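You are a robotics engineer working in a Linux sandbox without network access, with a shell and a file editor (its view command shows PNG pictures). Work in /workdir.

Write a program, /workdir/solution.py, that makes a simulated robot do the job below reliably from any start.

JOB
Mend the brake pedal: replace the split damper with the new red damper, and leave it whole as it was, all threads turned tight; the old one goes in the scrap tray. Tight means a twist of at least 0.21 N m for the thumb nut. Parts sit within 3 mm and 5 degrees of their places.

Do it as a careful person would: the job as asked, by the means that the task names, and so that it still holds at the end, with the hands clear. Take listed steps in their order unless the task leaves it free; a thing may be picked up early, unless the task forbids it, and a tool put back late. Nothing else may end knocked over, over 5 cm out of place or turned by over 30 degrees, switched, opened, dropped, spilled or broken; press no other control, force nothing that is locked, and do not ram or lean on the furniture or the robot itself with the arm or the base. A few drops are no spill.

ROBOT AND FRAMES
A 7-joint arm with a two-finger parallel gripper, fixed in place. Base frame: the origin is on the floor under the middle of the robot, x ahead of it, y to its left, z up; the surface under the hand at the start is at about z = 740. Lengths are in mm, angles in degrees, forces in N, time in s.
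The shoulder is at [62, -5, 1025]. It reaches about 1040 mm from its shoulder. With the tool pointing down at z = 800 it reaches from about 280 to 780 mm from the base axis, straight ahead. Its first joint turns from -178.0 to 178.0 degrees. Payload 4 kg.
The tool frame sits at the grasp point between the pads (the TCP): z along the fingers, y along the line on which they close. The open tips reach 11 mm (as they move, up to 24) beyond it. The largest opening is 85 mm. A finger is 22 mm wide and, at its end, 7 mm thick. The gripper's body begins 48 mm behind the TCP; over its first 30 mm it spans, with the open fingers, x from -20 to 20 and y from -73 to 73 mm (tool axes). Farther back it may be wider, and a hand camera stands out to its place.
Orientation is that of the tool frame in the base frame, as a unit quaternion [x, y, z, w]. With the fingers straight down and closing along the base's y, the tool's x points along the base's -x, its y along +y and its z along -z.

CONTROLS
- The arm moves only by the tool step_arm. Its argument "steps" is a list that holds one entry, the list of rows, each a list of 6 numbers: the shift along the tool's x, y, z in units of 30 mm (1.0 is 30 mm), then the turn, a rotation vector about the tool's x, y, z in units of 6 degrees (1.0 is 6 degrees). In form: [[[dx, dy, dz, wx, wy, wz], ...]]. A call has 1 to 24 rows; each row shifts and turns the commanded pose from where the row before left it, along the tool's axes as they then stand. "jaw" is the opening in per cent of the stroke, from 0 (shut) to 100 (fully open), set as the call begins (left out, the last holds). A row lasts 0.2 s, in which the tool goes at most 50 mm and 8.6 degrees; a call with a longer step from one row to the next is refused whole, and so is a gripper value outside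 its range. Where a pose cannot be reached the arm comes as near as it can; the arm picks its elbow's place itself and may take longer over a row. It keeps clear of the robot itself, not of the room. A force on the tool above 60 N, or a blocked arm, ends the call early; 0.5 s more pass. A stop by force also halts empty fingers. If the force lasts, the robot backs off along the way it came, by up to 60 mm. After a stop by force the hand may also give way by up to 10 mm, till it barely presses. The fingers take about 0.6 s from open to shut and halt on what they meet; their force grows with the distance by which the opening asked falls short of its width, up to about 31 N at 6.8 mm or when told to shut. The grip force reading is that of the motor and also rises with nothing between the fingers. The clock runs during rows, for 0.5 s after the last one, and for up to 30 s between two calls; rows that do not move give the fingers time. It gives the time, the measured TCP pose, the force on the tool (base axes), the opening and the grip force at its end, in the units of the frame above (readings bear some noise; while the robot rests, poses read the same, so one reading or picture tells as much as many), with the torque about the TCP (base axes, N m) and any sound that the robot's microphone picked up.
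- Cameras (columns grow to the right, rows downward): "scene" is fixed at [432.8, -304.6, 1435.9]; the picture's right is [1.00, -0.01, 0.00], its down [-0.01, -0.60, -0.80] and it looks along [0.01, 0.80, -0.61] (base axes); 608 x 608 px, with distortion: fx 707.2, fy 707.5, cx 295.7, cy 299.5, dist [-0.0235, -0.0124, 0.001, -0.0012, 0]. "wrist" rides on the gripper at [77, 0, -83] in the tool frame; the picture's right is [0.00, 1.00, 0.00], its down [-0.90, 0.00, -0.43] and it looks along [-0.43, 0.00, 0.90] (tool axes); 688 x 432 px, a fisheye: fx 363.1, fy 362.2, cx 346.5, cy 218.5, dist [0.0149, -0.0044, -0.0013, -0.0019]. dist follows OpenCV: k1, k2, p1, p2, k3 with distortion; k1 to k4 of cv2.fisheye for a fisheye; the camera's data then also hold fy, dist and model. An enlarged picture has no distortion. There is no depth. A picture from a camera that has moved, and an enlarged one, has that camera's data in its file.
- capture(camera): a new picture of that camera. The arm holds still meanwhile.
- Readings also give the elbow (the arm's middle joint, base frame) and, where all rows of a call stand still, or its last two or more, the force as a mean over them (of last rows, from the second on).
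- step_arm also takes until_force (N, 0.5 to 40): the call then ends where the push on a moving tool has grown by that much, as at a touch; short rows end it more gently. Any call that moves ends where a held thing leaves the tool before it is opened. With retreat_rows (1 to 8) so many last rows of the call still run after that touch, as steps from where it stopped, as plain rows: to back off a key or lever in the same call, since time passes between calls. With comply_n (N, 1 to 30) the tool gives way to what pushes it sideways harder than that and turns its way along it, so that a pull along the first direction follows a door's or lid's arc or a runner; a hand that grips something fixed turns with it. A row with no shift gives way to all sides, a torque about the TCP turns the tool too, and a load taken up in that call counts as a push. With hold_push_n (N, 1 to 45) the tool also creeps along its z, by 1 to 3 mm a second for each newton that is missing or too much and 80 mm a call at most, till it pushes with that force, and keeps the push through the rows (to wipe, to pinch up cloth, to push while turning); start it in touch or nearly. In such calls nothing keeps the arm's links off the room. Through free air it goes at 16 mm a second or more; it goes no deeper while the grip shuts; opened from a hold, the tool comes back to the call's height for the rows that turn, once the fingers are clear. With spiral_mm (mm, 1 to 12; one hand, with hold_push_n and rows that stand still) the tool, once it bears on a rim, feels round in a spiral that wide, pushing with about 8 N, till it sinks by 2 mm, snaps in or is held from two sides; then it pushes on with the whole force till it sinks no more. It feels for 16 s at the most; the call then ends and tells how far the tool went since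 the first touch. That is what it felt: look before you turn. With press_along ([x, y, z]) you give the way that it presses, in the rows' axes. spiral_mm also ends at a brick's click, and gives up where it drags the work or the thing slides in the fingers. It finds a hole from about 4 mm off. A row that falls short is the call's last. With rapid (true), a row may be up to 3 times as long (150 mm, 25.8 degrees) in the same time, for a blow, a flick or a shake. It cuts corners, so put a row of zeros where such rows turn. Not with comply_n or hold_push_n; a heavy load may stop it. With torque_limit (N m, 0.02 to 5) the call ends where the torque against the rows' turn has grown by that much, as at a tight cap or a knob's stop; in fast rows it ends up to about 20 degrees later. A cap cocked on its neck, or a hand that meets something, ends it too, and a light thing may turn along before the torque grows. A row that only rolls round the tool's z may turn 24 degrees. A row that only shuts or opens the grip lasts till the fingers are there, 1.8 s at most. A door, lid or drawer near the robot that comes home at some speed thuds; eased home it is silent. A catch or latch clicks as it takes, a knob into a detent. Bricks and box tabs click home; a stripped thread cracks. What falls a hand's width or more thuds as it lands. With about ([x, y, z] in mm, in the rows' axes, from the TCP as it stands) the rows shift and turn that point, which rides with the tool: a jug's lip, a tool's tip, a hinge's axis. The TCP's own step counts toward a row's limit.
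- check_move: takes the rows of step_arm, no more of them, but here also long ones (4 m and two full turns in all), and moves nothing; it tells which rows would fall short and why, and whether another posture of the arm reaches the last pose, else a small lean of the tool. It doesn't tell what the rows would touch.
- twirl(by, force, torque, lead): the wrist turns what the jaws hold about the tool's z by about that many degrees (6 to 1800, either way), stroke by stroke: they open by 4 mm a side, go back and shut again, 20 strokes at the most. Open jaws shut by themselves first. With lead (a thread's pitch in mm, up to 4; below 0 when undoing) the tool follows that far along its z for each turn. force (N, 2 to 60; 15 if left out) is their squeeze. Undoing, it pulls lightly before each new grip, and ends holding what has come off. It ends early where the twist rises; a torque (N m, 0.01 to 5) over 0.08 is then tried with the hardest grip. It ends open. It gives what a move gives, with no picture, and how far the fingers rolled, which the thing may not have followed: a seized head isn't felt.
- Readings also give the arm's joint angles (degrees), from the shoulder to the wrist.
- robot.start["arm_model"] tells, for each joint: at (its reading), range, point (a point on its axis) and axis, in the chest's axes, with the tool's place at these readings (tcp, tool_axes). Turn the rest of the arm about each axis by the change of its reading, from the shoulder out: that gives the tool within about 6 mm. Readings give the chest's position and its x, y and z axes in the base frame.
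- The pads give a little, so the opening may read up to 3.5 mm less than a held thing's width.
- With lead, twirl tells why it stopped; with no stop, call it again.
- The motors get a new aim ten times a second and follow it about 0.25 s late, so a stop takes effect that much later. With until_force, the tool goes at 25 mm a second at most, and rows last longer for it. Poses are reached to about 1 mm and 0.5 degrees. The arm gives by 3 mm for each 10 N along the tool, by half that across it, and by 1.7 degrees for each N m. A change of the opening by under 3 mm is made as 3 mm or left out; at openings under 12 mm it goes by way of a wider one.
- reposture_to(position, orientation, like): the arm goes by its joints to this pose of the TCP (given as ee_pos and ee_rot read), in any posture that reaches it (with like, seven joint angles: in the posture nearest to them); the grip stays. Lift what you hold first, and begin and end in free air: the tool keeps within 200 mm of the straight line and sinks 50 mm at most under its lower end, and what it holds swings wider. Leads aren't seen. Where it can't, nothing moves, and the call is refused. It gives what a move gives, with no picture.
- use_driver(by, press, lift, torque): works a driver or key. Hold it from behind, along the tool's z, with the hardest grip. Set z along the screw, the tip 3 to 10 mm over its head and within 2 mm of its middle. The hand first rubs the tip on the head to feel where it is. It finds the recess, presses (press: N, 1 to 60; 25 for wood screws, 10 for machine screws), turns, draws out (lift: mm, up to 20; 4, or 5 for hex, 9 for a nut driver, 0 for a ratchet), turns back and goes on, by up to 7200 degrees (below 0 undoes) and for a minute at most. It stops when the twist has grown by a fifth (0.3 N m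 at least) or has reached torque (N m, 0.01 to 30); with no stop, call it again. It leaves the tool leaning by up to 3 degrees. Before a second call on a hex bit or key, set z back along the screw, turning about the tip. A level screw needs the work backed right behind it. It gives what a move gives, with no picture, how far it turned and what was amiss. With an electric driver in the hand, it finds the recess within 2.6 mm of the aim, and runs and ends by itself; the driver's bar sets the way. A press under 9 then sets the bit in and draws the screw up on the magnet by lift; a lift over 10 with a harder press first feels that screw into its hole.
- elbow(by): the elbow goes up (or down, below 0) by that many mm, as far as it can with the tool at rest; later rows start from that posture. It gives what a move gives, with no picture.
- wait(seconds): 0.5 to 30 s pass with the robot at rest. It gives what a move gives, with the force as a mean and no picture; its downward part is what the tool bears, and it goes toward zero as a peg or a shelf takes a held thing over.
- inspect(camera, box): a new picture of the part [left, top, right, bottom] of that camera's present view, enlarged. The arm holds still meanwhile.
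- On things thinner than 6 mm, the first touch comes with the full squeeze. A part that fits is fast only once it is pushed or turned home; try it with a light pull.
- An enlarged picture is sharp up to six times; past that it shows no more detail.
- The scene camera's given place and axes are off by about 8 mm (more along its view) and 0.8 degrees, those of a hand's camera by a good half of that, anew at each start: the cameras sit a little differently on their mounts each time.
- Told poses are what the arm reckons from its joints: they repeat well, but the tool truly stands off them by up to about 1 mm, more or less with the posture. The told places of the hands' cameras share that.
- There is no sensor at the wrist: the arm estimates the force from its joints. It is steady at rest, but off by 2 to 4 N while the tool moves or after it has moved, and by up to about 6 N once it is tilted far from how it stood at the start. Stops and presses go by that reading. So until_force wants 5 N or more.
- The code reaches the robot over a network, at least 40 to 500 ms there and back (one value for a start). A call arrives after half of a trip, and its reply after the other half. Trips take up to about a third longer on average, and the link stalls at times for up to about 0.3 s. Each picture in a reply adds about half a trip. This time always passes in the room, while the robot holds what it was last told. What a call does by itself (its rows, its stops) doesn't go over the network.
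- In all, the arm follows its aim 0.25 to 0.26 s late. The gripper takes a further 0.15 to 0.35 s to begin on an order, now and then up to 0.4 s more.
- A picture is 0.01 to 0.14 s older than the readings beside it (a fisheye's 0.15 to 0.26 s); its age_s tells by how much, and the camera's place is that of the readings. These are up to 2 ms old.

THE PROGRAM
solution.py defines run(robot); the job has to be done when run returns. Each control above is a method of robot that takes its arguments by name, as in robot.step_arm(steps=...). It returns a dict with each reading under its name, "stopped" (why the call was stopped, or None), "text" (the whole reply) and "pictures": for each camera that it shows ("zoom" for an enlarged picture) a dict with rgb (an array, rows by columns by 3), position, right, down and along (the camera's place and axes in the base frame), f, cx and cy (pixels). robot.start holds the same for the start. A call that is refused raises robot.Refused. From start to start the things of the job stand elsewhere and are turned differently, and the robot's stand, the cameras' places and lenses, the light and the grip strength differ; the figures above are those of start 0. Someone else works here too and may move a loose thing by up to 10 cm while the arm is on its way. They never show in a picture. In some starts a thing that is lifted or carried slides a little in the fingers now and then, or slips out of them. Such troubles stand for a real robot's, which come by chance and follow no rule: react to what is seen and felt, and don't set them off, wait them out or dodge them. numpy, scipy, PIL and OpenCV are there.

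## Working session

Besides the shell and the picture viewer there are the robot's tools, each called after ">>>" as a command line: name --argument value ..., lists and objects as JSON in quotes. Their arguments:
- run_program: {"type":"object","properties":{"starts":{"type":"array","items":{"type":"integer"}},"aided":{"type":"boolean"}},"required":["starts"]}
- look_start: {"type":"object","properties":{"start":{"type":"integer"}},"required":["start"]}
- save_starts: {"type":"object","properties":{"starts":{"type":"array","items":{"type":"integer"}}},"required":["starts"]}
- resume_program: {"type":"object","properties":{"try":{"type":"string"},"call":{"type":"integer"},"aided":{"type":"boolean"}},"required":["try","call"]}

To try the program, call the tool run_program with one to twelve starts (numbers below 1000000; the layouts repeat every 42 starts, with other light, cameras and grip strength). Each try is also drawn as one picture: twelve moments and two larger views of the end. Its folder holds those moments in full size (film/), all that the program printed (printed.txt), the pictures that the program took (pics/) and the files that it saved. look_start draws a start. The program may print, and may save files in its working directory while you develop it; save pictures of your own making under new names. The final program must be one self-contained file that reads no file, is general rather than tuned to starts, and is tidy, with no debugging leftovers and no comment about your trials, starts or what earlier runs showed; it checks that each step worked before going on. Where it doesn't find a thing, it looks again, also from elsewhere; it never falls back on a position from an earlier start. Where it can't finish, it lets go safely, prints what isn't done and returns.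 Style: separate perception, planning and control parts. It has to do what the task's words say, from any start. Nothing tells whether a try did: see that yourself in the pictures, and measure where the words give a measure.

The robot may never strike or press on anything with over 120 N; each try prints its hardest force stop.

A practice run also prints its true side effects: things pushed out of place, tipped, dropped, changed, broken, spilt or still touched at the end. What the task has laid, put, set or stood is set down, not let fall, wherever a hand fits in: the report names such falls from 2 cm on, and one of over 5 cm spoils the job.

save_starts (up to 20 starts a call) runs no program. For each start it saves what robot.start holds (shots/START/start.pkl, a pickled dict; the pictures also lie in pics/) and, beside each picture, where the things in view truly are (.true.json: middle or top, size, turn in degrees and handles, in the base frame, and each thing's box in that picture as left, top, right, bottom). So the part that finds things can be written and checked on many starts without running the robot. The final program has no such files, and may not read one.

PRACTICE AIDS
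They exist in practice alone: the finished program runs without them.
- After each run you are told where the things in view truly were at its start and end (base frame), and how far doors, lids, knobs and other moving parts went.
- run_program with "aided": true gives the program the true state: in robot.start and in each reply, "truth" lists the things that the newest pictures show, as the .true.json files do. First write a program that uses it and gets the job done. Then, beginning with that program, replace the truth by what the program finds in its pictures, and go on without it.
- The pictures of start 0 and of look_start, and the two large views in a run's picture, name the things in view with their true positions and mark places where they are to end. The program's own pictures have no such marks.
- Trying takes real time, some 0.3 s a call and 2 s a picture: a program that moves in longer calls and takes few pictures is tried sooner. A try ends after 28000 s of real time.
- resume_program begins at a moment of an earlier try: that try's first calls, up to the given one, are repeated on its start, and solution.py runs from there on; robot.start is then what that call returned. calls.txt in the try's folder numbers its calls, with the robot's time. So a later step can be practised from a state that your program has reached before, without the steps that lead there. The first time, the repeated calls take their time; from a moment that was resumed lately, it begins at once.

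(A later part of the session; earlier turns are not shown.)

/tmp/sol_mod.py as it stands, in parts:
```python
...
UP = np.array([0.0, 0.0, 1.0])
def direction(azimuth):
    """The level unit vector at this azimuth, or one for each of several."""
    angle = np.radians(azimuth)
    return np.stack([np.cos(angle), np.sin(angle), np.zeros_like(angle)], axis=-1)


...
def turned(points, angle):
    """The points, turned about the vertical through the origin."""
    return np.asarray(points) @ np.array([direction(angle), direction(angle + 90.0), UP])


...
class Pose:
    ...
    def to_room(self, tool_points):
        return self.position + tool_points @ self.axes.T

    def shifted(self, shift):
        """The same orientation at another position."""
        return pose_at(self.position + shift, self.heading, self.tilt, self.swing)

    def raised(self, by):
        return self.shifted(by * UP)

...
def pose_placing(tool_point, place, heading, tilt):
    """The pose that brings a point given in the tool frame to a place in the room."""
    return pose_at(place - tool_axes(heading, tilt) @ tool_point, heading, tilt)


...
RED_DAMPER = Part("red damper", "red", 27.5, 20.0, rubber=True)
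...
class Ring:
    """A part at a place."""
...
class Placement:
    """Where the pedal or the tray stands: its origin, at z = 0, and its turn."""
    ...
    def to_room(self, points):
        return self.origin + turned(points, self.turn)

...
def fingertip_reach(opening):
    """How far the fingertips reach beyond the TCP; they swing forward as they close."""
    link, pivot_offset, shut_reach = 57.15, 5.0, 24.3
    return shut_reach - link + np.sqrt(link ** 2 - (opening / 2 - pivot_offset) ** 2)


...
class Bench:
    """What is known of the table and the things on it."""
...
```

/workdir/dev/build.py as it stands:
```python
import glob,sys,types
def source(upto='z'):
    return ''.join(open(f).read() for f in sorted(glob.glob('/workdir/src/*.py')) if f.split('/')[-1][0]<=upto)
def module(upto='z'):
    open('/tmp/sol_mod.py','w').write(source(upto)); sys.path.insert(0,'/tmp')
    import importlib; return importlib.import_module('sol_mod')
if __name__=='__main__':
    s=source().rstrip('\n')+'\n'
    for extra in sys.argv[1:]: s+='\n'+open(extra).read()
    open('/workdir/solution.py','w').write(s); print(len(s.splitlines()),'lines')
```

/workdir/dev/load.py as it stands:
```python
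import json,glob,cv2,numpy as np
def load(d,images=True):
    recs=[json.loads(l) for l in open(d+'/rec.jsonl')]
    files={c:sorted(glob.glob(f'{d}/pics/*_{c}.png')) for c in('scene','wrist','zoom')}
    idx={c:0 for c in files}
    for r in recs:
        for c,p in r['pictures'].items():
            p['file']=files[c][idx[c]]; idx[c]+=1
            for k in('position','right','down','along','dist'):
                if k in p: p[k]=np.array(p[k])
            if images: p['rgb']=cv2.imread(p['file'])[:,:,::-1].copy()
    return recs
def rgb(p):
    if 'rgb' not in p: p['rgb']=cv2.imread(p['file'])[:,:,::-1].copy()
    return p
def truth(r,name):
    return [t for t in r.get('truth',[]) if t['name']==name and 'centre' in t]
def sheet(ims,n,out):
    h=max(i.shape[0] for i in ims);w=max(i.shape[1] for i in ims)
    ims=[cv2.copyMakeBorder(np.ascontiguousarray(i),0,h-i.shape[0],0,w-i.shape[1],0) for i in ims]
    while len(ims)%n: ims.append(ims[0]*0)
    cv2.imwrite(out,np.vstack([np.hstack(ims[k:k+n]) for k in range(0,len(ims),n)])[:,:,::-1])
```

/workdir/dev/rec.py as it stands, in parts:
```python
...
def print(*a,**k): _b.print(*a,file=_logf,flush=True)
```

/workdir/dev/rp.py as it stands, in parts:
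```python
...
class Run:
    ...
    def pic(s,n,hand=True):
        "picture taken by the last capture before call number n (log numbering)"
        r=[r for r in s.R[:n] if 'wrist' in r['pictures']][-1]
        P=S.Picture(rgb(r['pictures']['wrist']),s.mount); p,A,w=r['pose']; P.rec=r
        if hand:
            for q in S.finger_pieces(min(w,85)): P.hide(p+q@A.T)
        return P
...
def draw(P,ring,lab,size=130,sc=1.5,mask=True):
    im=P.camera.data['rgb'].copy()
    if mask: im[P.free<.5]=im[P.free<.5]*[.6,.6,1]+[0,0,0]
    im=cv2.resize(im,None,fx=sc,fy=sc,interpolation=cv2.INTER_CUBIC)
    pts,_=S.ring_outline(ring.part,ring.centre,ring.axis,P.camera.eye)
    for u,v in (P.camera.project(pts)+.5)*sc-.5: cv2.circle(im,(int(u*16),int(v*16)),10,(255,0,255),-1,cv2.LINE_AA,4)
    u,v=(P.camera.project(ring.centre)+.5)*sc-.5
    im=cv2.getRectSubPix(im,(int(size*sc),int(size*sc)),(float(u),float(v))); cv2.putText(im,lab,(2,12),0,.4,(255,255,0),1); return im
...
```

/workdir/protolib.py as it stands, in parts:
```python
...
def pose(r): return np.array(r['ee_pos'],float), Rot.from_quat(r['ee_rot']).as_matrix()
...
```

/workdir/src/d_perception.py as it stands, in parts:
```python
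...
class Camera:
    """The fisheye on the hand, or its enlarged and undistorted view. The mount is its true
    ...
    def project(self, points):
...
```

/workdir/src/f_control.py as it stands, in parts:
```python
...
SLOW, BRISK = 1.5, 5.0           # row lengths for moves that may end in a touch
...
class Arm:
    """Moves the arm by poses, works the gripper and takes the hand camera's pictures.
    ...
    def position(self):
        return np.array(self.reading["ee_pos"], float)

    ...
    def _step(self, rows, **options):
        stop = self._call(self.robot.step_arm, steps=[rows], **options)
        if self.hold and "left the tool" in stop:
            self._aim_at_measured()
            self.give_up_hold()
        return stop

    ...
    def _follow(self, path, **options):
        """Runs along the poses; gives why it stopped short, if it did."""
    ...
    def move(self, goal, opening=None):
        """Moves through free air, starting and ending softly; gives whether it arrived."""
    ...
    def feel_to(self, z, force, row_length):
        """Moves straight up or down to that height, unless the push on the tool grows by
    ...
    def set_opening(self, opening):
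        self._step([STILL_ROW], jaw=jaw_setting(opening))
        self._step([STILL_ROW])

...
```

```bash
cd /workdir; head -30 runs/019_start13/log.txt | cut -c1-220; python - <<'EOF'
import json
for l in list(open('runs/019_start13/rec.jsonl'))[:16]:
    r=json.loads(l); print(r['n'],r['call'],r['kw'] if r['call']!='reposture_to' else '',r.get('ee_pos'),r.get('joint angles'),r.get('stopped'),(r.get('text') or '')[:200].replace('\n',' ') if r['n'] in (10,11) else '')
EOF
```

```text
1> survey  t=0
3  reposture P[348.4, 292.3, 1129.6] sw0 t30 -> None | pos [348.6, 292.0, 1129.0] w 85.2 gf 0.1 F [0, 0, 0] q [39, -7, -7, 105, 3, 52, -8]
4  travel P[348.4, 292.3, 1079.6] sw0 t30, 85.00 -> None | pos [348.1, 292.8, 1080.2] w 85.2 gf 0.0 F [0, -3, 0] q [39, -5, -9, 113, 5, 43, -11]
5  find_pedal  -> (Pl[396.3, 595.2] 336.9, 0.85) 
6  travel P[117.7, 439.3, 1079.6] sw0 t30, 85.00 -> None | pos [118.2, 440.2, 1079.7] w 85.2 gf 0.0 F [-2, -2, -1] q [56, 0, -30, 108, 8, 43, -16]
7  find_pedal  -> (Pl[399.4, 594.1] 337.0, 0.75) 
9   reposture P[3.8, 454.8, 1079.6] sw0 t30 -> None | pos [3.8, 454.5, 1079.6] w 85.2 gf 0.1 F [-2, 0, -1] q [150, -1, 50, 109, 9, 42, -16]
Trying again: the arm was held up on its way.
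9> survey  t=22
11  reposture P[348.4, 292.3, 1129.6] sw0 t30 -> None | pos [348.3, 291.8, 1129.9] w 85.2 gf 0.1 F [0, -2, 0] q [40, -7, -7, 105, 3, 52, -8]
12  travel P[348.4, 292.3, 1079.6] sw0 t30, 85.00 -> None | pos [348.9, 293.2, 1078.9] w 85.2 gf 0.0 F [0, -2, 0] q [40, -6, -8, 114, 5, 42, -11]
13  find_pedal  -> (Pl[396.8, 593.9] 336.7, 0.86) 
14  travel P[117.7, 439.3, 1079.6] sw0 t30, 85.00 -> None | pos [118.4, 440.2, 1079.9] w 85.2 gf 0.1 F [-1, -1, -1] q [56, 0, -29, 108, 8, 42, -15]
15  find_pedal  -> (Pl[399.0, 595.0] 337.0, 0.76) 
17   reposture P[5.4, 454.8, 1079.6] sw0 t30 -> None | pos [5.2, 455.0, 1079.8] w 85.2 gf 0.1 F [-3, 1, -1] q [140, 0, 40, 108, 8, 42, -15]
Trying again: the arm was held up on its way.
17> survey  t=45
19  reposture P[348.4, 292.3, 1129.6] sw0 t30 -> None | pos [348.6, 291.9, 1129.9] w 85.2 gf 0.0 F [0, -1, 0] q [39, -7, -7, 105, 3, 52, -8]
20  travel P[348.4, 292.3, 1079.6] sw0 t30, 85.00 -> None | pos [348.6, 292.5, 1079.0] w 85.2 gf 0.1 F [0, 0, 0] q [39, -6, -8, 113, 4, 43, -10]
21  find_pedal  -> (Pl[397.2, 593.9] 336.8, 0.85) 
22  travel P[117.7, 439.3, 1079.6] sw0 t30, 85.00 -> None | pos [117.0, 439.8, 1079.5] w 85.2 gf 0.1 F [-2, -2, 1] q [56, 0, -30, 109, 8, 42, -16]
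23  find_pedal  -> (Pl[399.1, 594.0] 336.8, 0.76) 
25   reposture P[-5.1, 454.8, 1079.6] sw0 t30 -> None | pos [-5.2, 454.7, 1079.3] w 85.2 gf 0.1 F [-3, -2, 0] q [146, 0, 45, 108, 8, 42, -14]
Trying again: the arm was held up on its way.
25> survey  t=67
27  reposture P[348.4, 292.3, 1129.6] sw0 t30 -> None | pos [349.2, 292.0, 1129.4] w 85.2 gf 0.1 F [0, -1, 0] q [41, -7, -6, 105, 3, 52, -9]
28  travel P[348.4, 292.3, 1079.6] sw0 t30, 85.00 -> None | pos [347.4, 292.3, 1080.1] w 85.2 gf 0.0 F [2, -2, 0] q [41, -6, -7, 113, 5, 43, -11]
29  find_pedal  -> (Pl[396.4, 595.0] 336.7, 0.86) 
30  travel P[117.7, 439.3, 1079.6] sw0 t30, 85.00 -> None | pos [117.5, 439.5, 1079.3] w 85.2 gf 0.1 F [-1, -1, -1] q [58, 0, -28, 108, 9, 43, -16]
31  find_pedal  -> (Pl[398.9, 594.3] 337.0, 0.76) 
0 start {} [-10.8, 376.2, 1128.2] [96.8, 9.5, -4.5, 80.9, 0.8, 89.6, 78.7] None 
1 step_arm {'steps': 3, 'jaw': 99.6470588235294} [-10.9, 376.3, 1129.2] [93.4, 9.7, -8.7, 80.7, 1.5, 89.7, 77.9] None 
2 reposture_to  [348.6, 292.0, 1129.0] [39.2, -7.3, -7.3, 105.4, 2.7, 52.1, -7.7] None 
3 step_arm {'steps': 4, 'jaw': 99.6470588235294} [348.1, 292.8, 1080.2] [38.9, -5.4, -8.9, 112.9, 5.1, 43.1, -10.9] None 
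4 capture {'camera': 'wrist'} None None None 
5 step_arm {'steps': 12, 'jaw': 99.6470588235294} [118.2, 440.2, 1079.7] [55.8, -0.2, -30.1, 108.2, 8.2, 42.7, -15.7] None 
6 capture {'camera': 'wrist'} None None None 
7 step_arm {'steps': 12, 'jaw': 99.6470588235294} [3.8, 454.8, 1079.1] [174.5, -1.9, 72.9, 108.9, 12.1, 42.7, -18.5] stopped in row 7: the arm was blocked (arm near the robot's body); the commanded pose is now the measured one 
8 reposture_to  [3.8, 454.5, 1079.6] [150.3, -0.6, 50.0, 108.6, 8.6, 42.4, -15.7] None 
9 step_arm {'steps': 4, 'jaw': 99.6470588235294} [3.9, 454.8, 1130.0] [149.6, -2.9, 47.2, 100.7, 10.5, 52.1, -16.8] None 
10 reposture_to  [348.3, 291.8, 1129.9] [40.0, -7.3, -6.9, 105.2, 3.3, 52.4, -8.2] None t: 29.6 ee_pos: [348.3, 291.8, 1129.9] ee_rot: [0.908, 0.332, 0.241, -0.088] ft_force: [-0.5, -1.8, -0.2] moment: [0.26, 0.19, 0.38] gripper_width: 85.2 grasp_force: 0.1 joint angles: [40.0, -7.3, -6.
11 step_arm {'steps': 4, 'jaw': 99.6470588235294} [348.9, 293.2, 1078.9] [39.6, -5.5, -8.2, 113.5, 5.2, 42.2, -11.2] None t: 31.2 ee_pos: [348.9, 293.2, 1078.9] ee_rot: [0.908, 0.328, 0.246, -0.087] ft_force: [0.4, -1.5, 0.0] moment: [0.32, 0.16, 0.56] gripper_width: 85.2 grasp_force: 0.0 joint angles: [39.6, -5.5, -8.2,
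12 capture {'camera': 'wrist'} None None None 
13 step_arm {'steps': 12, 'jaw': 99.6470588235294} [118.4, 440.2, 1079.9] [56.5, -0.3, -29.4, 108.5, 8.2, 42.5, -15.4] None 
14 capture {'camera': 'wrist'} None None None 
15 step_arm {'steps': 12, 'jaw': 99.6470588235294} [5.4, 454.1, 1079.4] [174.5, -2.5, 72.7, 109.0, 13.0, 42.8, -19.3] stopped in row 7: the arm was blocked (arm near the robot's body); the commanded pose is now the measured one 
```

```bash
cd /workdir && grep -n "" runs/019_start5/log.txt | sed -n '/> fit red/,+42p' | cut -c1-230
```

```text
190:168> fit red damper t=544
191:168 > pick_up red damper t=544
192:168  > locate red damper t=544
193:169    travel P[225.8, 334.7, 950.0] sw88 t40, 85.00 -> None | pos [226.1, 334.6, 949.6] w 84.4 gf 0.0 F [1, 2, 1] q [14, 27, -27, 110, -30, 61, 124]
194:170    find red damper, [204.87, 349.41, 759.0], 12.00 -> (red damper[205.0, 349.2, 759.0], 0.76) 
195:170    find red damper, [204.87, 349.41, 759.0], 130.00 -> (red damper[205.0, 349.2, 759.0], 0.76) 
196:170   plan_grip  -> Grip(P[209.1, 340.4, 776.8] sw56 t40 o50) 
197:172   travel P[209.1, 340.4, 846.8] sw56 t40, 49.50 -> None | pos [209.0, 340.1, 847.2] w 49.6 gf 0.0 F [-1, 3, 1] q [8, 35, -35, 136, -76, 20, 152]
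198:173   refind_ring red damper[205.0, 349.2, 759.0], 6.00 -> (red damper[205.3, 349.8, 759.0], 0.76) 
199:173   plan_grip  -> Grip(P[209.3, 341.0, 776.8] sw56 t40 o50) 
200:174   travel P[209.3, 341.0, 821.8] sw56 t40, 49.50 -> None | pos [209.0, 341.1, 821.8] w 49.6 gf 0.1 F [-1, 3, 1] q [7, 42, -38, 136, -90, 15, 168]
201:175   feel_to 776.77, 7.00, 5.00 -> False | pos [210.0, 341.2, 776.5] w 49.6 gf 0.0 F [-1, 3, 1] q [68, 54, 48, 139, -97, 77, 175]
202:177   grip  -> True | pos [209.5, 340.9, 776.5] w 27.2 gf 4.7 F [-3, 1, 1] q [68, 54, 48, 139, -97, 77, 175]
203:Trying again: the red damper slipped out of the fingers.
204:181> fit red damper t=567
205:181 > pick_up red damper t=567
206:181  > locate red damper t=567
207:182    travel P[231.0, 326.3, 950.0] sw89 t40, 85.00 -> None | pos [230.7, 326.4, 949.5] w 84.8 gf 0.0 F [0, 3, 2] q [70, 32, 55, 112, -54, 88, 153]
208:183    find red damper, [210.1, 341.2, 750.0], 12.00 -> (red damper[205.6, 349.1, 759.0], 0.78) 
209:183    find red damper, [210.1, 341.2, 750.0], 130.00 -> (red damper[205.6, 349.1, 759.0], 0.78) 
210:183   plan_grip  -> Grip(P[209.7, 340.3, 776.8] sw56 t40 o50) 
211:185   travel P[209.7, 340.3, 846.8] sw56 t40, 49.50 -> None | pos [209.4, 339.7, 846.6] w 48.9 gf 0.1 F [-2, 2, 0] q [73, 40, 55, 138, -85, 72, 162]
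212:186   refind_ring red damper[205.6, 349.1, 759.0], 6.00 -> (red damper[205.6, 350.0, 759.0], 0.77) 
213:186   plan_grip  -> Grip(P[209.6, 341.2, 776.8] sw56 t40 o50) 
214:187   travel P[209.6, 341.2, 821.8] sw56 t40, 49.50 -> None | pos [210.1, 341.6, 822.0] w 48.9 gf 0.0 F [-1, 4, 1] q [71, 45, 52, 139, -90, 73, 167]
215:188   feel_to 776.77, 7.00, 5.00 -> False | pos [209.8, 341.1, 777.2] w 48.9 gf 0.0 F [-1, 3, 0] q [69, 54, 49, 139, -97, 78, 175]
216:190   grip  -> True | pos [209.7, 341.0, 777.0] w 27.2 gf 7.7 F [-1, 2, 0] q [69, 54, 49, 139, -97, 78, 175]
217:Trying again: the red damper slipped out of the fingers.
218:194> review  t=589
219:194 > locate_tray  t=589
220:195   travel P[488.5, 179.5, 1050.0] sw80 t40, 85.00 -> None | pos [488.4, 179.1, 1049.7] w 85.3 gf 0.1 F [-1, 3, 0] q [35, 34, 61, 89, -60, 102, 132]
221:196   find_tray  -> (Pl[458.9, 332.3] 135.0, 1.00) 
222:196 > locate thumb nut t=593
223:197   travel P[321.9, 413.9, 950.0] sw67 t40, 85.00 -> None | pos [321.7, 413.8, 949.3] w 85.3 gf 0.0 F [-1, 2, 1] q [68, 36, 53, 105, -69, 80, 132]
224:198   find thumb nut, [309.24, 436.13, 747.0], 12.00 -> (thumb nut[309.1, 435.9, 747.0], 0.60) 
225:198   find thumb nut, [309.24, 436.13, 747.0], 130.00 -> (thumb nut[309.1, 435.9, 747.0], 0.60) 
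226:198 > locate brass collar t=597
227:199   travel P[284.4, 475.6, 950.0] sw67 t40, 85.00 -> None | pos [284.3, 475.5, 950.3] w 85.3 gf 0.0 F [-1, 2, 0] q [74, 38, 49, 98, -70, 80, 127]
228:200   find brass collar, [269.15, 496.18, 746.0], 12.00 -> (brass collar[269.1, 495.8, 746.0], 0.74) 
229:200   find brass collar, [269.15, 496.18, 746.0], 130.00 -> (brass collar[269.1, 495.7, 746.0], 0.74) 
230:200 > locate coil spring t=600
231:201   travel P[287.2, 276.3, 950.0] sw89 t40, 85.00 -> None | pos [287.5, 276.5, 949.9] w 85.3 gf 0.1 F [-1, 2, 0] q [58, 31, 55, 113, -53, 88, 155]
232:202   find coil spring, [269.47, 294.77, 756.0], 12.00 -> (coil spring[271.8, 292.9, 756.0], 0.49) 
259:216> fit red damper t=632
260:216 > pick_up red damper t=632
261:216  > locate red damper t=632
262:217    travel P[227.2, 333.8, 950.0] sw88 t40, 85.00 -> None | pos [227.1, 334.6, 949.9] w 85.3 gf 0.0 F [-1, 2, 1] q [70, 31, 51, 112, -54, 86, 151]
263:218    find red damper, [206.29, 348.61, 759.0], 12.00 -> (red damper[206.5, 348.1, 759.0], 0.79) 
264:218    find red damper, [206.29, 348.61, 759.0], 130.00 -> (red damper[206.5, 348.1, 759.0], 0.79) 
265:218   plan_grip  -> Grip(P[210.6, 339.3, 776.8] sw56 t40 o50) 
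266:220   travel P[210.6, 339.3, 846.8] sw56 t40, 49.50 -> None | pos [210.7, 339.0, 846.0] w 49.1 gf 0.0 F [-1, 4, 2] q [70, 39, 51, 138, -85, 70, 162]
267:221   refind_ring red damper[206.5, 348.1, 759.0], 6.00 -> (red damper[206.1, 349.2, 759.0], 0.76) 
268:221   plan_grip  -> Grip(P[210.1, 340.4, 776.8] sw56 t40 o50) 
269:222   travel P[210.1, 340.4, 821.8] sw56 t40, 49.50 -> None | pos [210.7, 340.6, 822.1] w 49.1 gf 0.1 F [-1, 4, 1] q [69, 43, 49, 139, -90, 70, 167]
270:223   feel_to 776.77, 7.00, 5.00 -> False | pos [210.5, 340.5, 777.1] w 49.1 gf 0.0 F [-2, 3, 1] q [69, 54, 50, 139, -97, 78, 175]
271:225   grip  -> True | pos [210.2, 340.4, 777.0] w 27.2 gf 6.7 F [-2, 2, 1] q [69, 54, 49, 139, -97, 78, 175]
272:Trying again: the red damper slipped out of the fingers.
273:229> fit red damper t=653
274:229 > pick_up red damper t=653
275:229  > locate red damper t=653
276:230    travel P[230.6, 325.3, 950.0] sw89 t40, 85.00 -> None | pos [231.0, 325.1, 950.0] w 85.3 gf 0.0 F [-1, 3, 0] q [71, 33, 57, 112, -54, 90, 154]
277:231    find red damper, [209.7, 340.2, 750.0], 12.00 -> (red damper[205.4, 347.9, 759.0], 0.79) 
278:231    find red damper, [209.7, 340.2, 750.0], 130.00 -> (red damper[205.4, 347.9, 759.0], 0.79) 
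279:231   plan_grip  -> Grip(P[209.5, 339.1, 776.8] sw56 t40 o50) 
280:233   travel P[209.5, 339.1, 846.8] sw56 t40, 49.50 -> None | pos [209.0, 338.5, 846.2] w 49.1 gf 0.1 F [-2, 3, 1] q [74, 41, 57, 138, -85, 74, 163]
281:234   refind_ring red damper[205.4, 347.9, 759.0], 6.00 -> (red damper[205.5, 349.0, 759.0], 0.76) 
282:234   plan_grip  -> Grip(P[209.6, 340.1, 776.8] sw56 t40 o50) 
283:235   travel P[209.6, 340.1, 821.8] sw56 t40, 49.50 -> None | pos [210.3, 340.1, 822.0] w 49.1 gf 0.0 F [0, 1, 1] q [72, 46, 54, 139, -89, 75, 168]
284:236   feel_to 776.77, 7.00, 5.00 -> False | pos [209.4, 340.5, 777.3] w 49.1 gf 0.0 F [-1, 2, 1] q [69, 54, 49, 139, -97, 78, 175]
285:238   grip  -> True | pos [209.3, 340.2, 777.3] w 27.2 gf 5.1 F [-1, 2, 1] q [69, 54, 49, 139, -97, 78, 175]
286:Trying again: the red damper slipped out of the fingers.
287:242> review  t=675
288:242 > locate_tray  t=675
289:243   travel P[488.4, 179.5, 1050.0] sw80 t40, 85.00 -> None | pos [488.4, 179.2, 1049.5] w 84.4 gf 0.1 F [-2, 4, 0] q [35, 34, 61, 89, -60, 102, 132]
290:244   find_tray  -> (Pl[458.9, 332.3] 135.0, 1.00) 
291:244 > locate thumb nut t=678
292:245   travel P[321.8, 413.6, 950.0] sw67 t40, 85.00 -> None | pos [321.8, 413.9, 950.7] w 84.4 gf 0.0 F [0, 2, -1] q [68, 36, 53, 105, -69, 80, 132]
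293:246   find thumb nut, [309.09, 435.9, 747.0], 12.00 -> (thumb nut[309.2, 436.3, 747.0], 0.59) 
294:246   find thumb nut, [309.09, 435.9, 747.0], 130.00 -> (thumb nut[309.2, 436.3, 747.0], 0.59) 
295:246 > locate brass collar t=683
296:247   travel P[284.4, 475.2, 950.0] sw67 t40, 85.00 -> None | pos [284.6, 475.2, 949.4] w 84.4 gf 0.1 F [-2, 2, -1] q [74, 39, 50, 98, -70, 80, 128]
297:248   find brass collar, [269.14, 495.76, 746.0], 12.00 -> (brass collar[269.0, 495.8, 746.0], 0.74) 
298:248   find brass collar, [269.14, 495.76, 746.0], 130.00 -> (brass collar[269.0, 495.7, 746.0], 0.74) 
299:248 > locate coil spring t=686
300:249   travel P[287.3, 276.5, 950.0] sw89 t40, 85.00 -> None | pos [287.0, 277.1, 950.8] w 84.4 gf 0.0 F [-1, 5, 1] q [58, 31, 54, 113, -53, 87, 154]
301:250   find coil spring, [269.58, 294.96, 756.0], 12.00 -> (coil spring[271.6, 292.9, 756.0], 0.51) 
328:264> fit red damper t=718
329:264 > pick_up red damper t=718
330:264  > locate red damper t=718
331:265    travel P[226.4, 332.7, 950.0] sw89 t40, 85.00 -> None | pos [226.6, 333.0, 950.0] w 84.4 gf 0.0 F [-1, 2, 0] q [69, 31, 51, 112, -54, 86, 151]
332:266    find red damper, [205.42, 347.37, 759.0], 12.00 -> (red damper[205.6, 347.8, 759.0], 0.79) 
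333:266    find red damper, [205.42, 347.37, 759.0], 130.00 -> (red damper[205.6, 347.8, 759.0], 0.79) 
334:266   plan_grip  -> Grip(P[209.7, 338.9, 776.8] sw56 t40 o50) 
335:268   travel P[209.7, 338.9, 846.8] sw56 t40, 49.50 -> None | pos [210.1, 338.4, 846.6] w 49.6 gf 0.1 F [-1, 3, 2] q [70, 39, 51, 138, -85, 70, 163]
336:269   refind_ring red damper[205.6, 347.8, 759.0], 6.00 -> (red damper[205.3, 348.1, 759.0], 0.77) 
337:269   plan_grip  -> Grip(P[209.4, 339.2, 776.8] sw56 t40 o50) 
338:270   travel P[209.4, 339.2, 821.8] sw56 t40, 49.50 -> None | pos [209.5, 339.7, 821.6] w 49.6 gf 0.0 F [-2, 3, -1] q [68, 43, 48, 139, -90, 71, 168]
339:271   feel_to 776.77, 7.00, 5.00 -> False | pos [209.2, 339.2, 777.3] w 49.6 gf 0.0 F [-2, 4, 2] q [69, 54, 50, 139, -96, 78, 175]
340:273   grip  -> True | pos [209.7, 339.2, 777.2] w 27.2 gf 4.8 F [-2, 4, 1] q [69, 54, 49, 139, -96, 78, 175]
341:Trying again: the red damper slipped out of the fingers.
342:277> fit red damper t=740
343:277 > pick_up red damper t=740
344:277  > locate red damper t=740
345:278    travel P[230.3, 324.1, 950.0] sw90 t40, 85.00 -> None | pos [230.4, 323.9, 950.0] w 84.8 gf 0.2 F [-2, 2, 0] q [71, 32, 57, 112, -54, 89, 154]
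346:279    find red damper, [209.4, 338.9, 750.0], 12.00 -> (red damper[205.0, 347.3, 759.0], 0.79) 
347:279    find red damper, [209.4, 338.9, 750.0], 130.00 -> (red damper[205.0, 347.3, 759.0], 0.79) 
348:279   plan_grip  -> Grip(P[209.2, 338.5, 776.8] sw56 t40 o50) 
349:281   travel P[209.2, 338.5, 846.8] sw56 t40, 49.50 -> None | pos [209.2, 338.4, 846.1] w 49.6 gf 0.1 F [-1, 1, 1] q [74, 41, 56, 138, -85, 73, 163]
350:282   refind_ring red damper[205.0, 347.3, 759.0], 6.00 -> (red damper[205.2, 348.0, 759.0], 0.76) 
351:282   plan_grip  -> Grip(P[209.3, 339.2, 776.8] sw56 t40 o50) 
352:283   travel P[209.3, 339.2, 821.8] sw56 t40, 49.50 -> None | pos [209.1, 338.8, 821.9] w 49.6 gf 0.2 F [-1, 3, 1] q [72, 45, 54, 139, -89, 74, 168]
353:284   feel_to 776.77, 7.00, 5.00 -> False | pos [209.7, 339.2, 777.3] w 50.0 gf 0.1 F [-3, 3, 0] q [70, 55, 51, 139, -96, 79, 175]
354:286   grip  -> True | pos [209.3, 339.1, 777.6] w 27.2 gf 3.2 F [-5, 2, 0] q [70, 55, 51, 139, -97, 80, 176]
355:Trying again: the red damper slipped out of the fingers.
356:290> fit red damper t=761
357:290 > pick_up red damper t=761
358:290  > locate red damper t=761
359:291    travel P[230.0, 324.4, 950.0] sw90 t40, 85.00 -> None | pos [230.1, 324.5, 949.5] w 85.3 gf 0.1 F [-2, 4, 0] q [72, 33, 59, 113, -55, 90, 155]
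360:292    find red damper, [209.1, 339.2, 750.0], 12.00 -> (red damper[205.4, 347.0, 759.0], 0.78) 
361:292    find red damper, [209.1, 339.2, 750.0], 130.00 -> (red damper[205.4, 347.0, 759.0], 0.78) 
362:292   plan_grip  -> Grip(P[209.5, 338.2, 776.8] sw56 t40 o50) 
363:294   travel P[209.5, 338.2, 846.8] sw56 t40, 49.50 -> None | pos [209.7, 337.9, 846.6] w 49.1 gf 0.0 F [-1, 4, 1] q [74, 42, 58, 138, -85, 75, 164]
364:295   refind_ring red damper[205.4, 347.0, 759.0], 6.00 -> (red damper[205.3, 347.8, 759.0], 0.77) 
365:295   plan_grip  -> Grip(P[209.4, 338.9, 776.8] sw56 t40 o50) 
366:296   travel P[209.4, 338.9, 821.8] sw56 t40, 49.50 -> None | pos [209.0, 338.7, 821.6] w 49.1 gf 0.0 F [-2, 4, 0] q [72, 46, 55, 139, -90, 76, 168]
367:297   feel_to 776.77, 7.00, 5.00 -> False | pos [209.6, 338.7, 776.9] w 49.1 gf 0.0 F [0, 3, 1] q [69, 55, 50, 139, -97, 79, 176]
368:299   grip  -> True | pos [209.5, 338.7, 777.1] w 27.2 gf 5.5 F [0, 4, 2] q [69, 55, 50, 139, -97, 79, 176]
369:Trying again: the red damper slipped out of the fingers.
370:Stopping: a step failed 7 times.
```

```bash
cd /workdir && cat > dev/show.py <<'EOF'
"show.py RUN a b : calls a..b, briefly"
import json,sys
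d=sys.argv[1]; a,b=int(sys.argv[2]),int(sys.argv[3])
for l in list(open(f'/workdir/runs/{d}/rec.jsonl'))[a:b+1]:
    r=json.loads(l)
    if r['call'] in('capture','inspect'): print(r['n'],r['call']); continue
    kw={k:(round(v,1) if isinstance(v,float) else v) for k,v in r['kw'].items() if k not in('position','orientation','like')}
    print(r['n'],r['call'][:6],*kw.values(),r.get('ee_pos'),'w',r['gripper_width'],'gf',r['grasp_force'],'F',[round(x) for x in r['ft_force']],'q',[round(x) for x in r['joint angles']],(r.get('stopped') or '')[:70],r.get('sound') or '')
EOF
python dev/show.py 019_start5 175 182; cat > /tmp/v.py <<'EOF'
import sys; sys.path.insert(0,'dev')
from rp import *; from sol_mod import *
R=Run('019_start5'); ring=Ring(RED_DAMPER,np.array([205.3,349.8,759]),UP)
ims=[draw(R.pic(n),ring,str(n),size=150,sc=3,mask=False) for n in (170,173)]
f=sorted(glob.glob('shots/5/pics/*scene.png')+glob.glob('pics/*5*scene*'))
im=rgb(R.R[0]['pictures']['scene']); c=Camera({**im,'f':im['f']} if 0 else {k:v for k,v in im.items() if k!='dist'}); u,v=c.project(ring.centre)
ims.append(cv2.resize(cv2.getRectSubPix(im['rgb'],(90,90),(float(u),float(v))),None,fx=5,fy=5,interpolation=cv2.INTER_CUBIC))
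sheet(ims,3,'view/a.png')
print([t for t in R.R[0]['truth'] if t['name']=='red damper'])
EOF
python /tmp/v.py
```

```text
175 step_a 1 30.0 [209.5, 340.9, 776.5] w 27.2 gf 5.2 F [-3, 2, 1] q [68, 54, 48, 139, -97, 77, 175]  
176 step_a 1 [209.5, 340.9, 776.5] w 27.2 gf 4.7 F [-3, 1, 1] q [68, 54, 48, 139, -97, 77, 175]  
177 step_a 9 [210.1, 341.2, 849.5] w 25.6 gf 0.0 F [0, 3, 1] q [74, 40, 56, 138, -85, 72, 162] stopped in row 4: the held thing left the tool; the commanded pose is  
178 step_a 1 40.2 [209.9, 341.2, 849.5] w 34.4 gf 0.1 F [0, 2, 0] q [74, 40, 55, 138, -85, 72, 162]  
179 step_a 1 [210.0, 341.2, 849.6] w 34.4 gf 0.2 F [0, 2, 0] q [74, 40, 55, 138, -85, 72, 162]  
180 step_a 6 [210.3, 341.0, 949.7] w 34.4 gf 0.1 F [-1, 3, 0] q [86, 20, 66, 131, -67, 67, 137]  
181 step_a 8 99.6 [230.7, 326.4, 949.5] w 84.8 gf 0.0 F [0, 3, 2] q [70, 32, 55, 112, -54, 88, 153]  
182 capture
[{'name': 'red damper', 'centre': [205.0, 350.0, 760.0], 'size': [28.0, 27.0, 20.0], 'yaw': -61.0, 'tilt': 2, 'foot_top_z': [749.0, 771.0]}]
```

View /workdir/view/a.png

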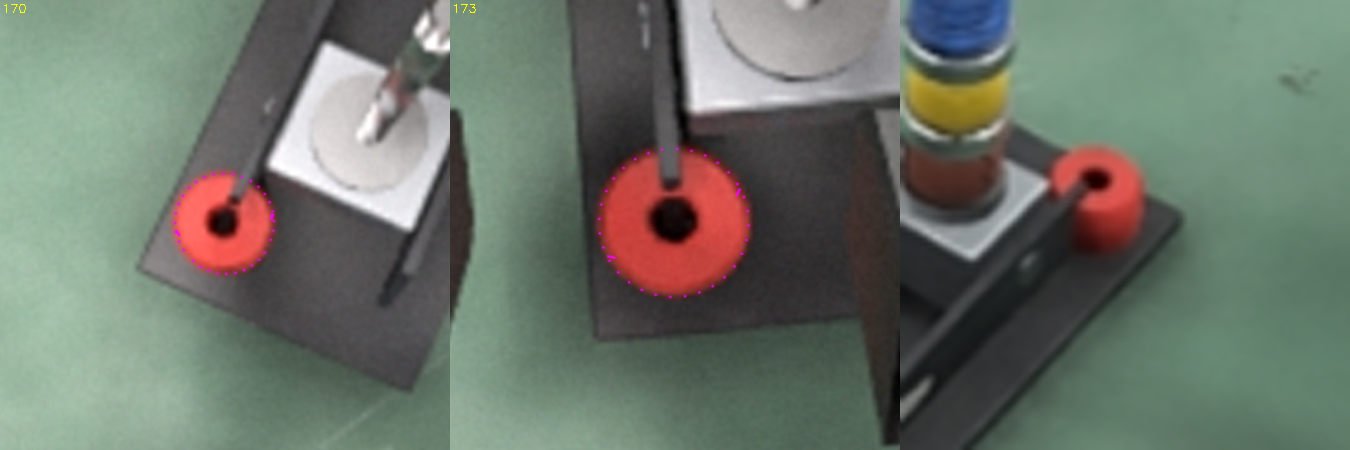

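```bash
cd /workdir && sed -n '174,177p' runs/019_start5/calls.txt | cut -c1-160; cat > dev/x_stuck.py <<'EOF'
def run(robot):
    b=Bench(); arm=Arm(robot,b)
    def show(tag):
        r=arm.reading
        T={t['name']:(t['centre'],t.get('tilt'),t['yaw']) for t in r.get('truth',[]) if 'centre' in t and t['name'] in('red damper','brake pedal')}
        print(tag,r['ee_pos'],r['gripper_width'],r['grasp_force'],r['ft_force'],(r['stopped'] or '')[:40],T)
    show('start')
    arm.set_opening(0); show('grip')
    z=arm.pose.position[2]
    for k in range(1,9):
        arm._follow([arm.pose.raised(1.5),arm.pose.raised(3),arm.pose.raised(3),arm.pose.raised(3)])
        t=robot.capture(camera='wrist'); arm.reading['truth']=t.get('truth',[])
        show('up%d'%k)
EOF
python dev/build.py dev/x_stuck.py
```

```text
174 558.8 s step_arm
175 560.4 s step_arm
176 561.4 s step_arm
177 562.8 s step_arm
1777 lines
```

>>> resume_program --try "019_start5" --call 174 --aided true

```text
start 5: the program ran to its end; ended at 578 s after 18 calls; force stops 0; side effects: bp red is still touched; picture: runs/020_start5/film.png
truly, at the start (base frame, mm): brake pedal middle [155.0, 489.0, 820.0], turned -60.0 degrees; red damper middle [205.0, 350.0, 760.0], turned -61.0 degrees; spacer middle [209.0, 396.0, 810.0], turned -60.0 degrees; yellow damper middle [209.0, 396.0, 825.0], turned -60.0 degrees; spacer middle [209.0, 396.0, 839.0], turned -60.0 degrees; coil spring middle [209.0, 396.0, 860.0], turned -60.0 degrees; brass collar middle [209.0, 396.0, 882.0], turned -60.0 degrees; thumb nut middle [209.0, 396.0, 895.0], turned -60.0 degrees; split damper middle [209.0, 396.0, 796.0], turned -60.0 degrees; scrap tray top [460.0, 332.0, 744.0], turned -45.0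 degrees
truly, at the end (base frame, mm): brake pedal middle [152.0, 496.0, 828.0], turned -60.0 degrees; red damper middle [204.0, 352.0, 781.0], turned -63.0 degrees; spacer middle [349.0, 276.0, 744.0], turned -83.0 degrees; yellow damper middle [229.0, 576.0, 750.0], turned -67.0 degrees; spacer middle [370.0, 476.0, 744.0], turned -83.0 degrees; coil spring middle [270.0, 295.0, 756.0], turned -66.0 degrees; brass collar middle [270.0, 496.0, 746.0], turned -73.0 degrees; thumb nut middle [310.0, 436.0, 747.0], turned -84.0 degrees; split damper middle [459.0, 332.0, 754.0], turned -69.0 degrees; scrap tray top [460.0, 332.0, 744.0], turned -45.0 degrees; scrap tray middle [460.0, 332.0, 752.0], turned -45.0 degrees; leaflet middle [444.0, 720.0, 873.0], turned -37.0 degrees
start [209.9, 341.1, 776.5] 49.6 0.0 [-1.3, 2.7, 0.9]  {'brake pedal': ([155.0, 489.0, 820.0], 0, -60.0), 'red damper': ([205.0, 350.0, 759.0], 1, -61.0)}
grip [209.4, 340.7, 776.5] 27.2 36.0 [-1.9, 0.3, 1.2]  {'brake pedal': ([155.0, 489.0, 820.0], 0, -60.0), 'red damper': ([205.0, 350.0, 759.0], 1, -61.0)}
up1 [209.7, 340.9, 776.9] 27.2 35.2 [-0.6, 1.5, -8.7]  {'brake pedal': ([155.0, 489.0, 821.0], 0, -60.0), 'red damper': ([206.0, 350.0, 760.0], 2, -61.0)}
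up2 [209.4, 341.3, 780.6] 27.2 35.5 [-0.5, 0.7, -10.2]  {'brake pedal': ([154.0, 490.0, 822.0], 1, -60.0), 'red damper': ([206.0, 350.0, 763.0], 2, -61.0)}
up3 [210.0, 341.8, 784.2] 27.2 36.1 [-1.3, 2.4, -10.6]  {'brake pedal': ([154.0, 491.0, 823.0], 2, -60.0), 'red damper': ([206.0, 351.0, 767.0], 3, -61.0)}
up4 [209.9, 342.0, 787.2] 27.2 35.2 [-1.0, 2.9, -9.9]  {'brake pedal': ([154.0, 492.0, 824.0], 2, -60.0), 'red damper': ([206.0, 351.0, 770.0], 3, -61.0)}
up5 [209.1, 342.1, 790.0] 27.2 35.1 [-1.2, 5.4, -9.8]  {'brake pedal': ([154.0, 493.0, 825.0], 3, -60.0), 'red damper': ([205.0, 351.0, 773.0], 3, -61.0)}
up6 [209.0, 342.4, 792.7] 27.2 35.6 [-1.1, 5.8, -10.1]  {'brake pedal': ([153.0, 494.0, 826.0], 4, -60.0), 'red damper': ([205.0, 352.0, 776.0], 4, -61.0)}
up7 [207.7, 341.6, 795.8] 26.7 34.4 [-3.7, 2.8, -9.6]  {'brake pedal': ([151.0, 494.0, 827.0], 4, -60.0), 'red damper': ([203.0, 351.0, 778.0], 5, -64.0)}
up8 [209.2, 341.8, 799.2] 26.7 34.5 [-3.1, 2.7, -8.9]  {'brake pedal': ([152.0, 496.0, 828.0], 5, -60.0), 'red damper': ([204.0, 352.0, 781.0], 6, -63.0)}
```

```bash
cd /workdir && cat > dev/x_stuck.py <<'EOF'
def run(robot):
    b=Bench(); arm=Arm(robot,b)
    def show(tag):
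        t=robot.capture(camera='wrist'); r=arm.reading
        T=[(t['centre'],t.get('tilt'),t['yaw']) for t in t.get('truth',[]) if 'centre' in t and t['name'] in('red damper','brake pedal')]
        print(tag,r['gripper_width'],r['ft_force'],r['moment'],(r['stopped'] or '')[:30],str(T).replace('.0',''))
    arm.set_opening(0); show('grip')
    p0=arm.pose; c=np.array([205.3,349.8,759.]); loc=(c-p0.position)@p0.axes
    def P(turn,tilt=0,up=0): return pose_placing(loc,c+up*UP,p0.heading+turn,p0.tilt+tilt)
    for turn in (-10,-20,-35,-15,0):
        arm.move(P(turn)); show('turn%d'%turn)
    arm.move(P(0,0,5)); show('up')
    for tilt in (-10,-20,0,10):
        arm.move(P(0,tilt,5)); show('tilt%d'%tilt)
    arm.move(P(0,0,0)); show('down')
EOF
python dev/build.py dev/x_stuck.py
```

```text
1779 lines
```

>>> resume_program --try "019_start5" --call 174 --aided true

```text
start 5: the program ran to its end; ended at 584 s after 25 calls; force stops 0; side effects: bp red is still touched; picture: runs/021_start5/film.png
truly, at the start (base frame, mm): brake pedal middle [155.0, 489.0, 820.0], turned -60.0 degrees; red damper middle [205.0, 350.0, 760.0], turned -61.0 degrees; spacer middle [209.0, 396.0, 810.0], turned -60.0 degrees; yellow damper middle [209.0, 396.0, 825.0], turned -60.0 degrees; spacer middle [209.0, 396.0, 839.0], turned -60.0 degrees; coil spring middle [209.0, 396.0, 860.0], turned -60.0 degrees; brass collar middle [209.0, 396.0, 882.0], turned -60.0 degrees; thumb nut middle [209.0, 396.0, 895.0], turned -60.0 degrees; split damper middle [209.0, 396.0, 796.0], turned -60.0 degrees; scrap tray top [460.0, 332.0, 744.0], turned -45.0 degrees
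truly, at the end (base frame, mm): brake pedal middle [157.0, 487.0, 820.0], turned -59.0 degrees; red damper middle [209.0, 348.0, 761.0], turned -61.0 degrees; spacer middle [349.0, 276.0, 744.0], turned -83.0 degrees; yellow damper middle [229.0, 576.0, 750.0], turned -67.0 degrees; spacer middle [370.0, 476.0, 744.0], turned -83.0 degrees; coil spring middle [270.0, 295.0, 756.0], turned -66.0 degrees; brass collar middle [270.0, 496.0, 746.0], turned -73.0 degrees; thumb nut middle [310.0, 436.0, 747.0], turned -84.0 degrees; split damper middle [459.0, 332.0, 754.0], turned -69.0 degrees; scrap tray top [460.0, 332.0, 744.0], turned -45.0 degrees; scrap tray middle [460.0, 332.0, 752.0], turned -45.0 degrees; leaflet middle [444.0, 720.0, 873.0], turned -37.0 degrees
grip 27.2 [-1.8, 0.4, 1.3] [-0.44, 0.0, 0.21]  [([155, 489, 820], 0, -60), ([205, 350, 759], 1, -61)]
turn-10 27.6 [-4.9, 1.8, 0.1] [-0.24, -0.4, 0.63]  [([155, 489, 820], 0, -60), ([205, 350, 759], 1, -62)]
turn-20 27.6 [-7.1, -0.2, -0.1] [-0.25, -0.32, 0.59]  [([155, 489, 820], 0, -60), ([205, 350, 759], 1, -62)]
turn-35 28.0 [-6.3, -0.2, 0.3] [-0.3, -0.26, 0.52]  [([155, 489, 820], 0, -60), ([205, 350, 759], 1, -62)]
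turn-15 28.0 [-8.0, -1.5, 0.1] [-0.24, -0.27, 0.59]  [([155, 489, 820], 0, -60), ([205, 350, 759], 1, -62)]
turn0 27.2 [-6.0, 3.0, 0.4] [-0.28, -0.06, -0.04]  [([156, 489, 820], 0, -59), ([209, 351, 759], 1, -59)]
up 27.2 [-3.3, 7.2, -10.5] [-0.36, 0.02, 0.07]  [([156, 489, 821], 0, -59), ([209, 351, 761], 1, -60)]
tilt-10 26.7 [-4.4, 5.8, -9.6] [-0.16, 0.09, 0.31]  [([155, 489, 822], 1, -60), ([206, 349, 763], 4, -61)]
tilt-20 26.7 [-3.1, 5.7, -10.1] [-0.3, 0.12, 0.66]  [([156, 488, 821], 1, -60), ([206, 348, 763], 6, -62)]
tilt0 27.2 [-3.1, 5.1, -9.3] [-0.41, -0.28, 0.17]  [([158, 488, 821], 1, -59), ([209, 348, 762], 4, -61)]
tilt10 27.2 [-1.3, -3.8, -9.6] [-0.49, -0.19, 0.33]  [([159, 488, 822], 1, -59), ([210, 348, 763], 3, -61)]
down 27.2 [1.8, -2.7, -2.3] [-0.5, 0.07, 0.44]  [([157, 487, 820], 0, -59), ([209, 348, 761], 4, -62)]
```

```bash
cd /workdir && cat > dev/x_stuck.py <<'EOF'
def run(robot):
    b=Bench(); arm=Arm(robot,b)
    def show(tag):
        t=robot.capture(camera='wrist'); r=arm.reading
        T={t['name']:t for t in t.get('truth',[]) if 'centre' in t}
        p,d=T['brake pedal'],T['red damper']
        rel=turned(np.array(d['centre'])-p['centre'],-p['yaw'])
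        print(tag,r['gripper_width'],np.round(r['ft_force']),(r['stopped'] or '')[:30],'ped',p['centre'],p['tilt'],p['yaw'],'rel',np.round(rel),d['tilt'])
    arm.set_opening(0); show('grip')
    p0=arm.pose; c=np.array([205.3,349.8,759.]); loc=(c-p0.position)@p0.axes
    ab=[float(v) for v in loc]
    arm.move(p0.raised(7))
    ax=direction(p0.heading)@p0.axes
    for k in range(6):
        w=lambda s:[0,0,0,*map(float,ax*s)]
        arm._step([w(1)]*2+[w(-1)]*4+[w(1)]*4+[w(-1)]*4+[w(1)]*2,about=ab)
        show('roll%d'%k)
EOF
python dev/build.py dev/x_stuck.py
```

```text
1781 lines
```

>>> resume_program --try "019_start5" --call 174 --aided true

```text
start 5: the program ran to its end; ended at 578 s after 16 calls; force stops 0; side effects: bp red is still touched; picture: runs/022_start5/film.png
truly, at the start (base frame, mm): brake pedal middle [155.0, 489.0, 820.0], turned -60.0 degrees; red damper middle [205.0, 350.0, 760.0], turned -61.0 degrees; spacer middle [209.0, 396.0, 810.0], turned -60.0 degrees; yellow damper middle [209.0, 396.0, 825.0], turned -60.0 degrees; spacer middle [209.0, 396.0, 839.0], turned -60.0 degrees; coil spring middle [209.0, 396.0, 860.0], turned -60.0 degrees; brass collar middle [209.0, 396.0, 882.0], turned -60.0 degrees; thumb nut middle [209.0, 396.0, 895.0], turned -60.0 degrees; split damper middle [209.0, 396.0, 796.0], turned -60.0 degrees; scrap tray top [460.0, 332.0, 744.0], turned -45.0 degrees
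truly, at the end (base frame, mm): brake pedal middle [156.0, 489.0, 820.0], turned -59.0 degrees; red damper middle [209.0, 351.0, 760.0], turned -60.0 degrees; spacer middle [349.0, 276.0, 744.0], turned -83.0 degrees; yellow damper middle [229.0, 576.0, 750.0], turned -67.0 degrees; spacer middle [370.0, 476.0, 744.0], turned -83.0 degrees; coil spring middle [270.0, 295.0, 756.0], turned -66.0 degrees; brass collar middle [270.0, 496.0, 746.0], turned -73.0 degrees; thumb nut middle [310.0, 436.0, 747.0], turned -84.0 degrees; split damper middle [459.0, 332.0, 754.0], turned -69.0 degrees; scrap tray top [460.0, 332.0, 744.0], turned -45.0 degrees; scrap tray middle [460.0, 332.0, 752.0], turned -45.0 degrees; leaflet middle [444.0, 720.0, 873.0], turned -37.0 degrees
grip 27.2 [-2.  0.  1.]  ped [155.0, 489.0, 820.0] 0 -60.0 rel [145. -26. -61.] 1
roll0 27.2 [-1.  1. -9.]  ped [152.0, 488.0, 823.0] 2 -60.0 rel [147. -22. -60.] 4
roll1 27.6 [ 1.  2. -8.]  ped [155.0, 489.0, 820.0] 0 -60.0 rel [145. -25. -60.] 3
roll2 27.2 [-0.  2.  1.]  ped [156.0, 489.0, 820.0] 0 -59.0 rel [145. -27. -60.] 3
roll3 27.2 [-3.  1.  1.]  ped [156.0, 489.0, 820.0] 0 -59.0 rel [145. -27. -60.] 3
roll4 27.2 [-5. -2.  3.]  ped [156.0, 489.0, 820.0] 0 -59.0 rel [145. -27. -60.] 3
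roll5 27.6 [-2.  2.  1.]  ped [156.0, 489.0, 820.0] 0 -59.0 rel [146. -26. -60.] 3
```

```bash
cd /workdir && cat > dev/x_stuck.py <<'EOF'
def run(robot):
    b=Bench(); arm=Arm(robot,b)
    def show(tag):
        t=robot.capture(camera='wrist'); r=arm.reading
        T={t['name']:t for t in t.get('truth',[]) if 'centre' in t}
        p,d=T['brake pedal'],T['red damper']
        rel=turned(np.array(d['centre'])-p['centre'],-p['yaw'])
        print(tag,r['gripper_width'],r['grasp_force'],np.round(r['ft_force']),(r['stopped'] or '')[:30],'ped',p['centre'],p['tilt'],p['yaw'],'rel',np.round(rel),d['tilt'])
    ped=Placement(np.array([209.,396,0]),-60)
    arm.move(arm.pose.raised(45))
    g=pose_placing(np.array([-11,0,fingertip_reach(56)]),ped.to_room([40,-6,751.5]),120,40)
    arm.move(g.raised(45),80); show('above')
    print(arm.feel_to(g.position[2],7,BRISK)); show('down')
    for w in (66,62,58,54,0):
        arm.move(g.shifted(turned([0,(68-max(w,56))/2,0],-60)),w); arm.set_opening(w); show('w%d'%w)
    arm.set_opening(80); show('open')
    arm.move(arm.pose.raised(60)); show('up')
EOF
python dev/build.py dev/x_stuck.py
```

```text
1781 lines
```

>>> resume_program --try "019_start5" --call 174 --aided true

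```text
start 5: the program ran to its end; ended at 590 s after 30 calls; force stops 0; side effects: none; picture: runs/023_start5/film.png
truly, at the start (base frame, mm): brake pedal middle [155.0, 489.0, 820.0], turned -60.0 degrees; red damper middle [205.0, 350.0, 760.0], turned -61.0 degrees; spacer middle [209.0, 396.0, 810.0], turned -60.0 degrees; yellow damper middle [209.0, 396.0, 825.0], turned -60.0 degrees; spacer middle [209.0, 396.0, 839.0], turned -60.0 degrees; coil spring middle [209.0, 396.0, 860.0], turned -60.0 degrees; brass collar middle [209.0, 396.0, 882.0], turned -60.0 degrees; thumb nut middle [209.0, 396.0, 895.0], turned -60.0 degrees; split damper middle [209.0, 396.0, 796.0], turned -60.0 degrees; scrap tray top [460.0, 332.0, 744.0], turned -45.0 degrees
truly, at the end (base frame, mm): brake pedal middle [159.0, 477.0, 820.0], turned -54.0 degrees; red damper middle [224.0, 343.0, 760.0], turned -55.0 degrees; spacer middle [349.0, 276.0, 744.0], turned -83.0 degrees; yellow damper middle [229.0, 576.0, 750.0], turned -67.0 degrees; spacer middle [370.0, 476.0, 744.0], turned -83.0 degrees; coil spring middle [270.0, 295.0, 756.0], turned -66.0 degrees; brass collar middle [270.0, 496.0, 746.0], turned -73.0 degrees; thumb nut middle [310.0, 436.0, 747.0], turned -84.0 degrees; split damper middle [459.0, 332.0, 754.0], turned -69.0 degrees; scrap tray top [460.0, 332.0, 744.0], turned -45.0 degrees; scrap tray middle [460.0, 332.0, 752.0], turned -45.0 degrees; leaflet middle [444.0, 720.0, 873.0], turned -37.0 degrees
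above 79.7 0.1 [-1.  2.  1.]  ped [155.0, 489.0, 820.0] 0 -60.0 rel [145. -26. -61.] 1
False
down 79.7 0.1 [-1.  3.  0.]  ped [155.0, 489.0, 820.0] 0 -60.0 rel [145. -26. -61.] 1
w66 67.2 6.3 [-3.  1.  1.]  ped [155.0, 489.0, 820.0] 0 -60.0 rel [145. -26. -61.] 1
w62 67.2 17.8 [-6. -3.  4.]  ped [155.0, 489.0, 820.0] 0 -60.0 rel [145. -26. -61.] 1
w58 67.6 35.3 [-4.  7.  0.]  ped [158.0, 488.0, 820.0] 0 -57.0 rel [144. -28. -61.] 1
w54 68.0 35.7 [-0.  7. -1.]  ped [158.0, 482.0, 820.0] 0 -55.0 rel [143. -27. -61.] 1
w0 68.0 35.3 [ 3. 10. -1.]  ped [158.0, 478.0, 820.0] 0 -54.0 rel [143. -27. -61.] 1
open 80.4 0.0 [-1.  3.  0.]  ped [159.0, 477.0, 820.0] 0 -54.0 rel [145. -26. -60.] 3
up 80.4 0.1 [ 0.  2. -1.]  ped [159.0, 477.0, 820.0] 0 -54.0 rel [147. -26. -60.] 5
```

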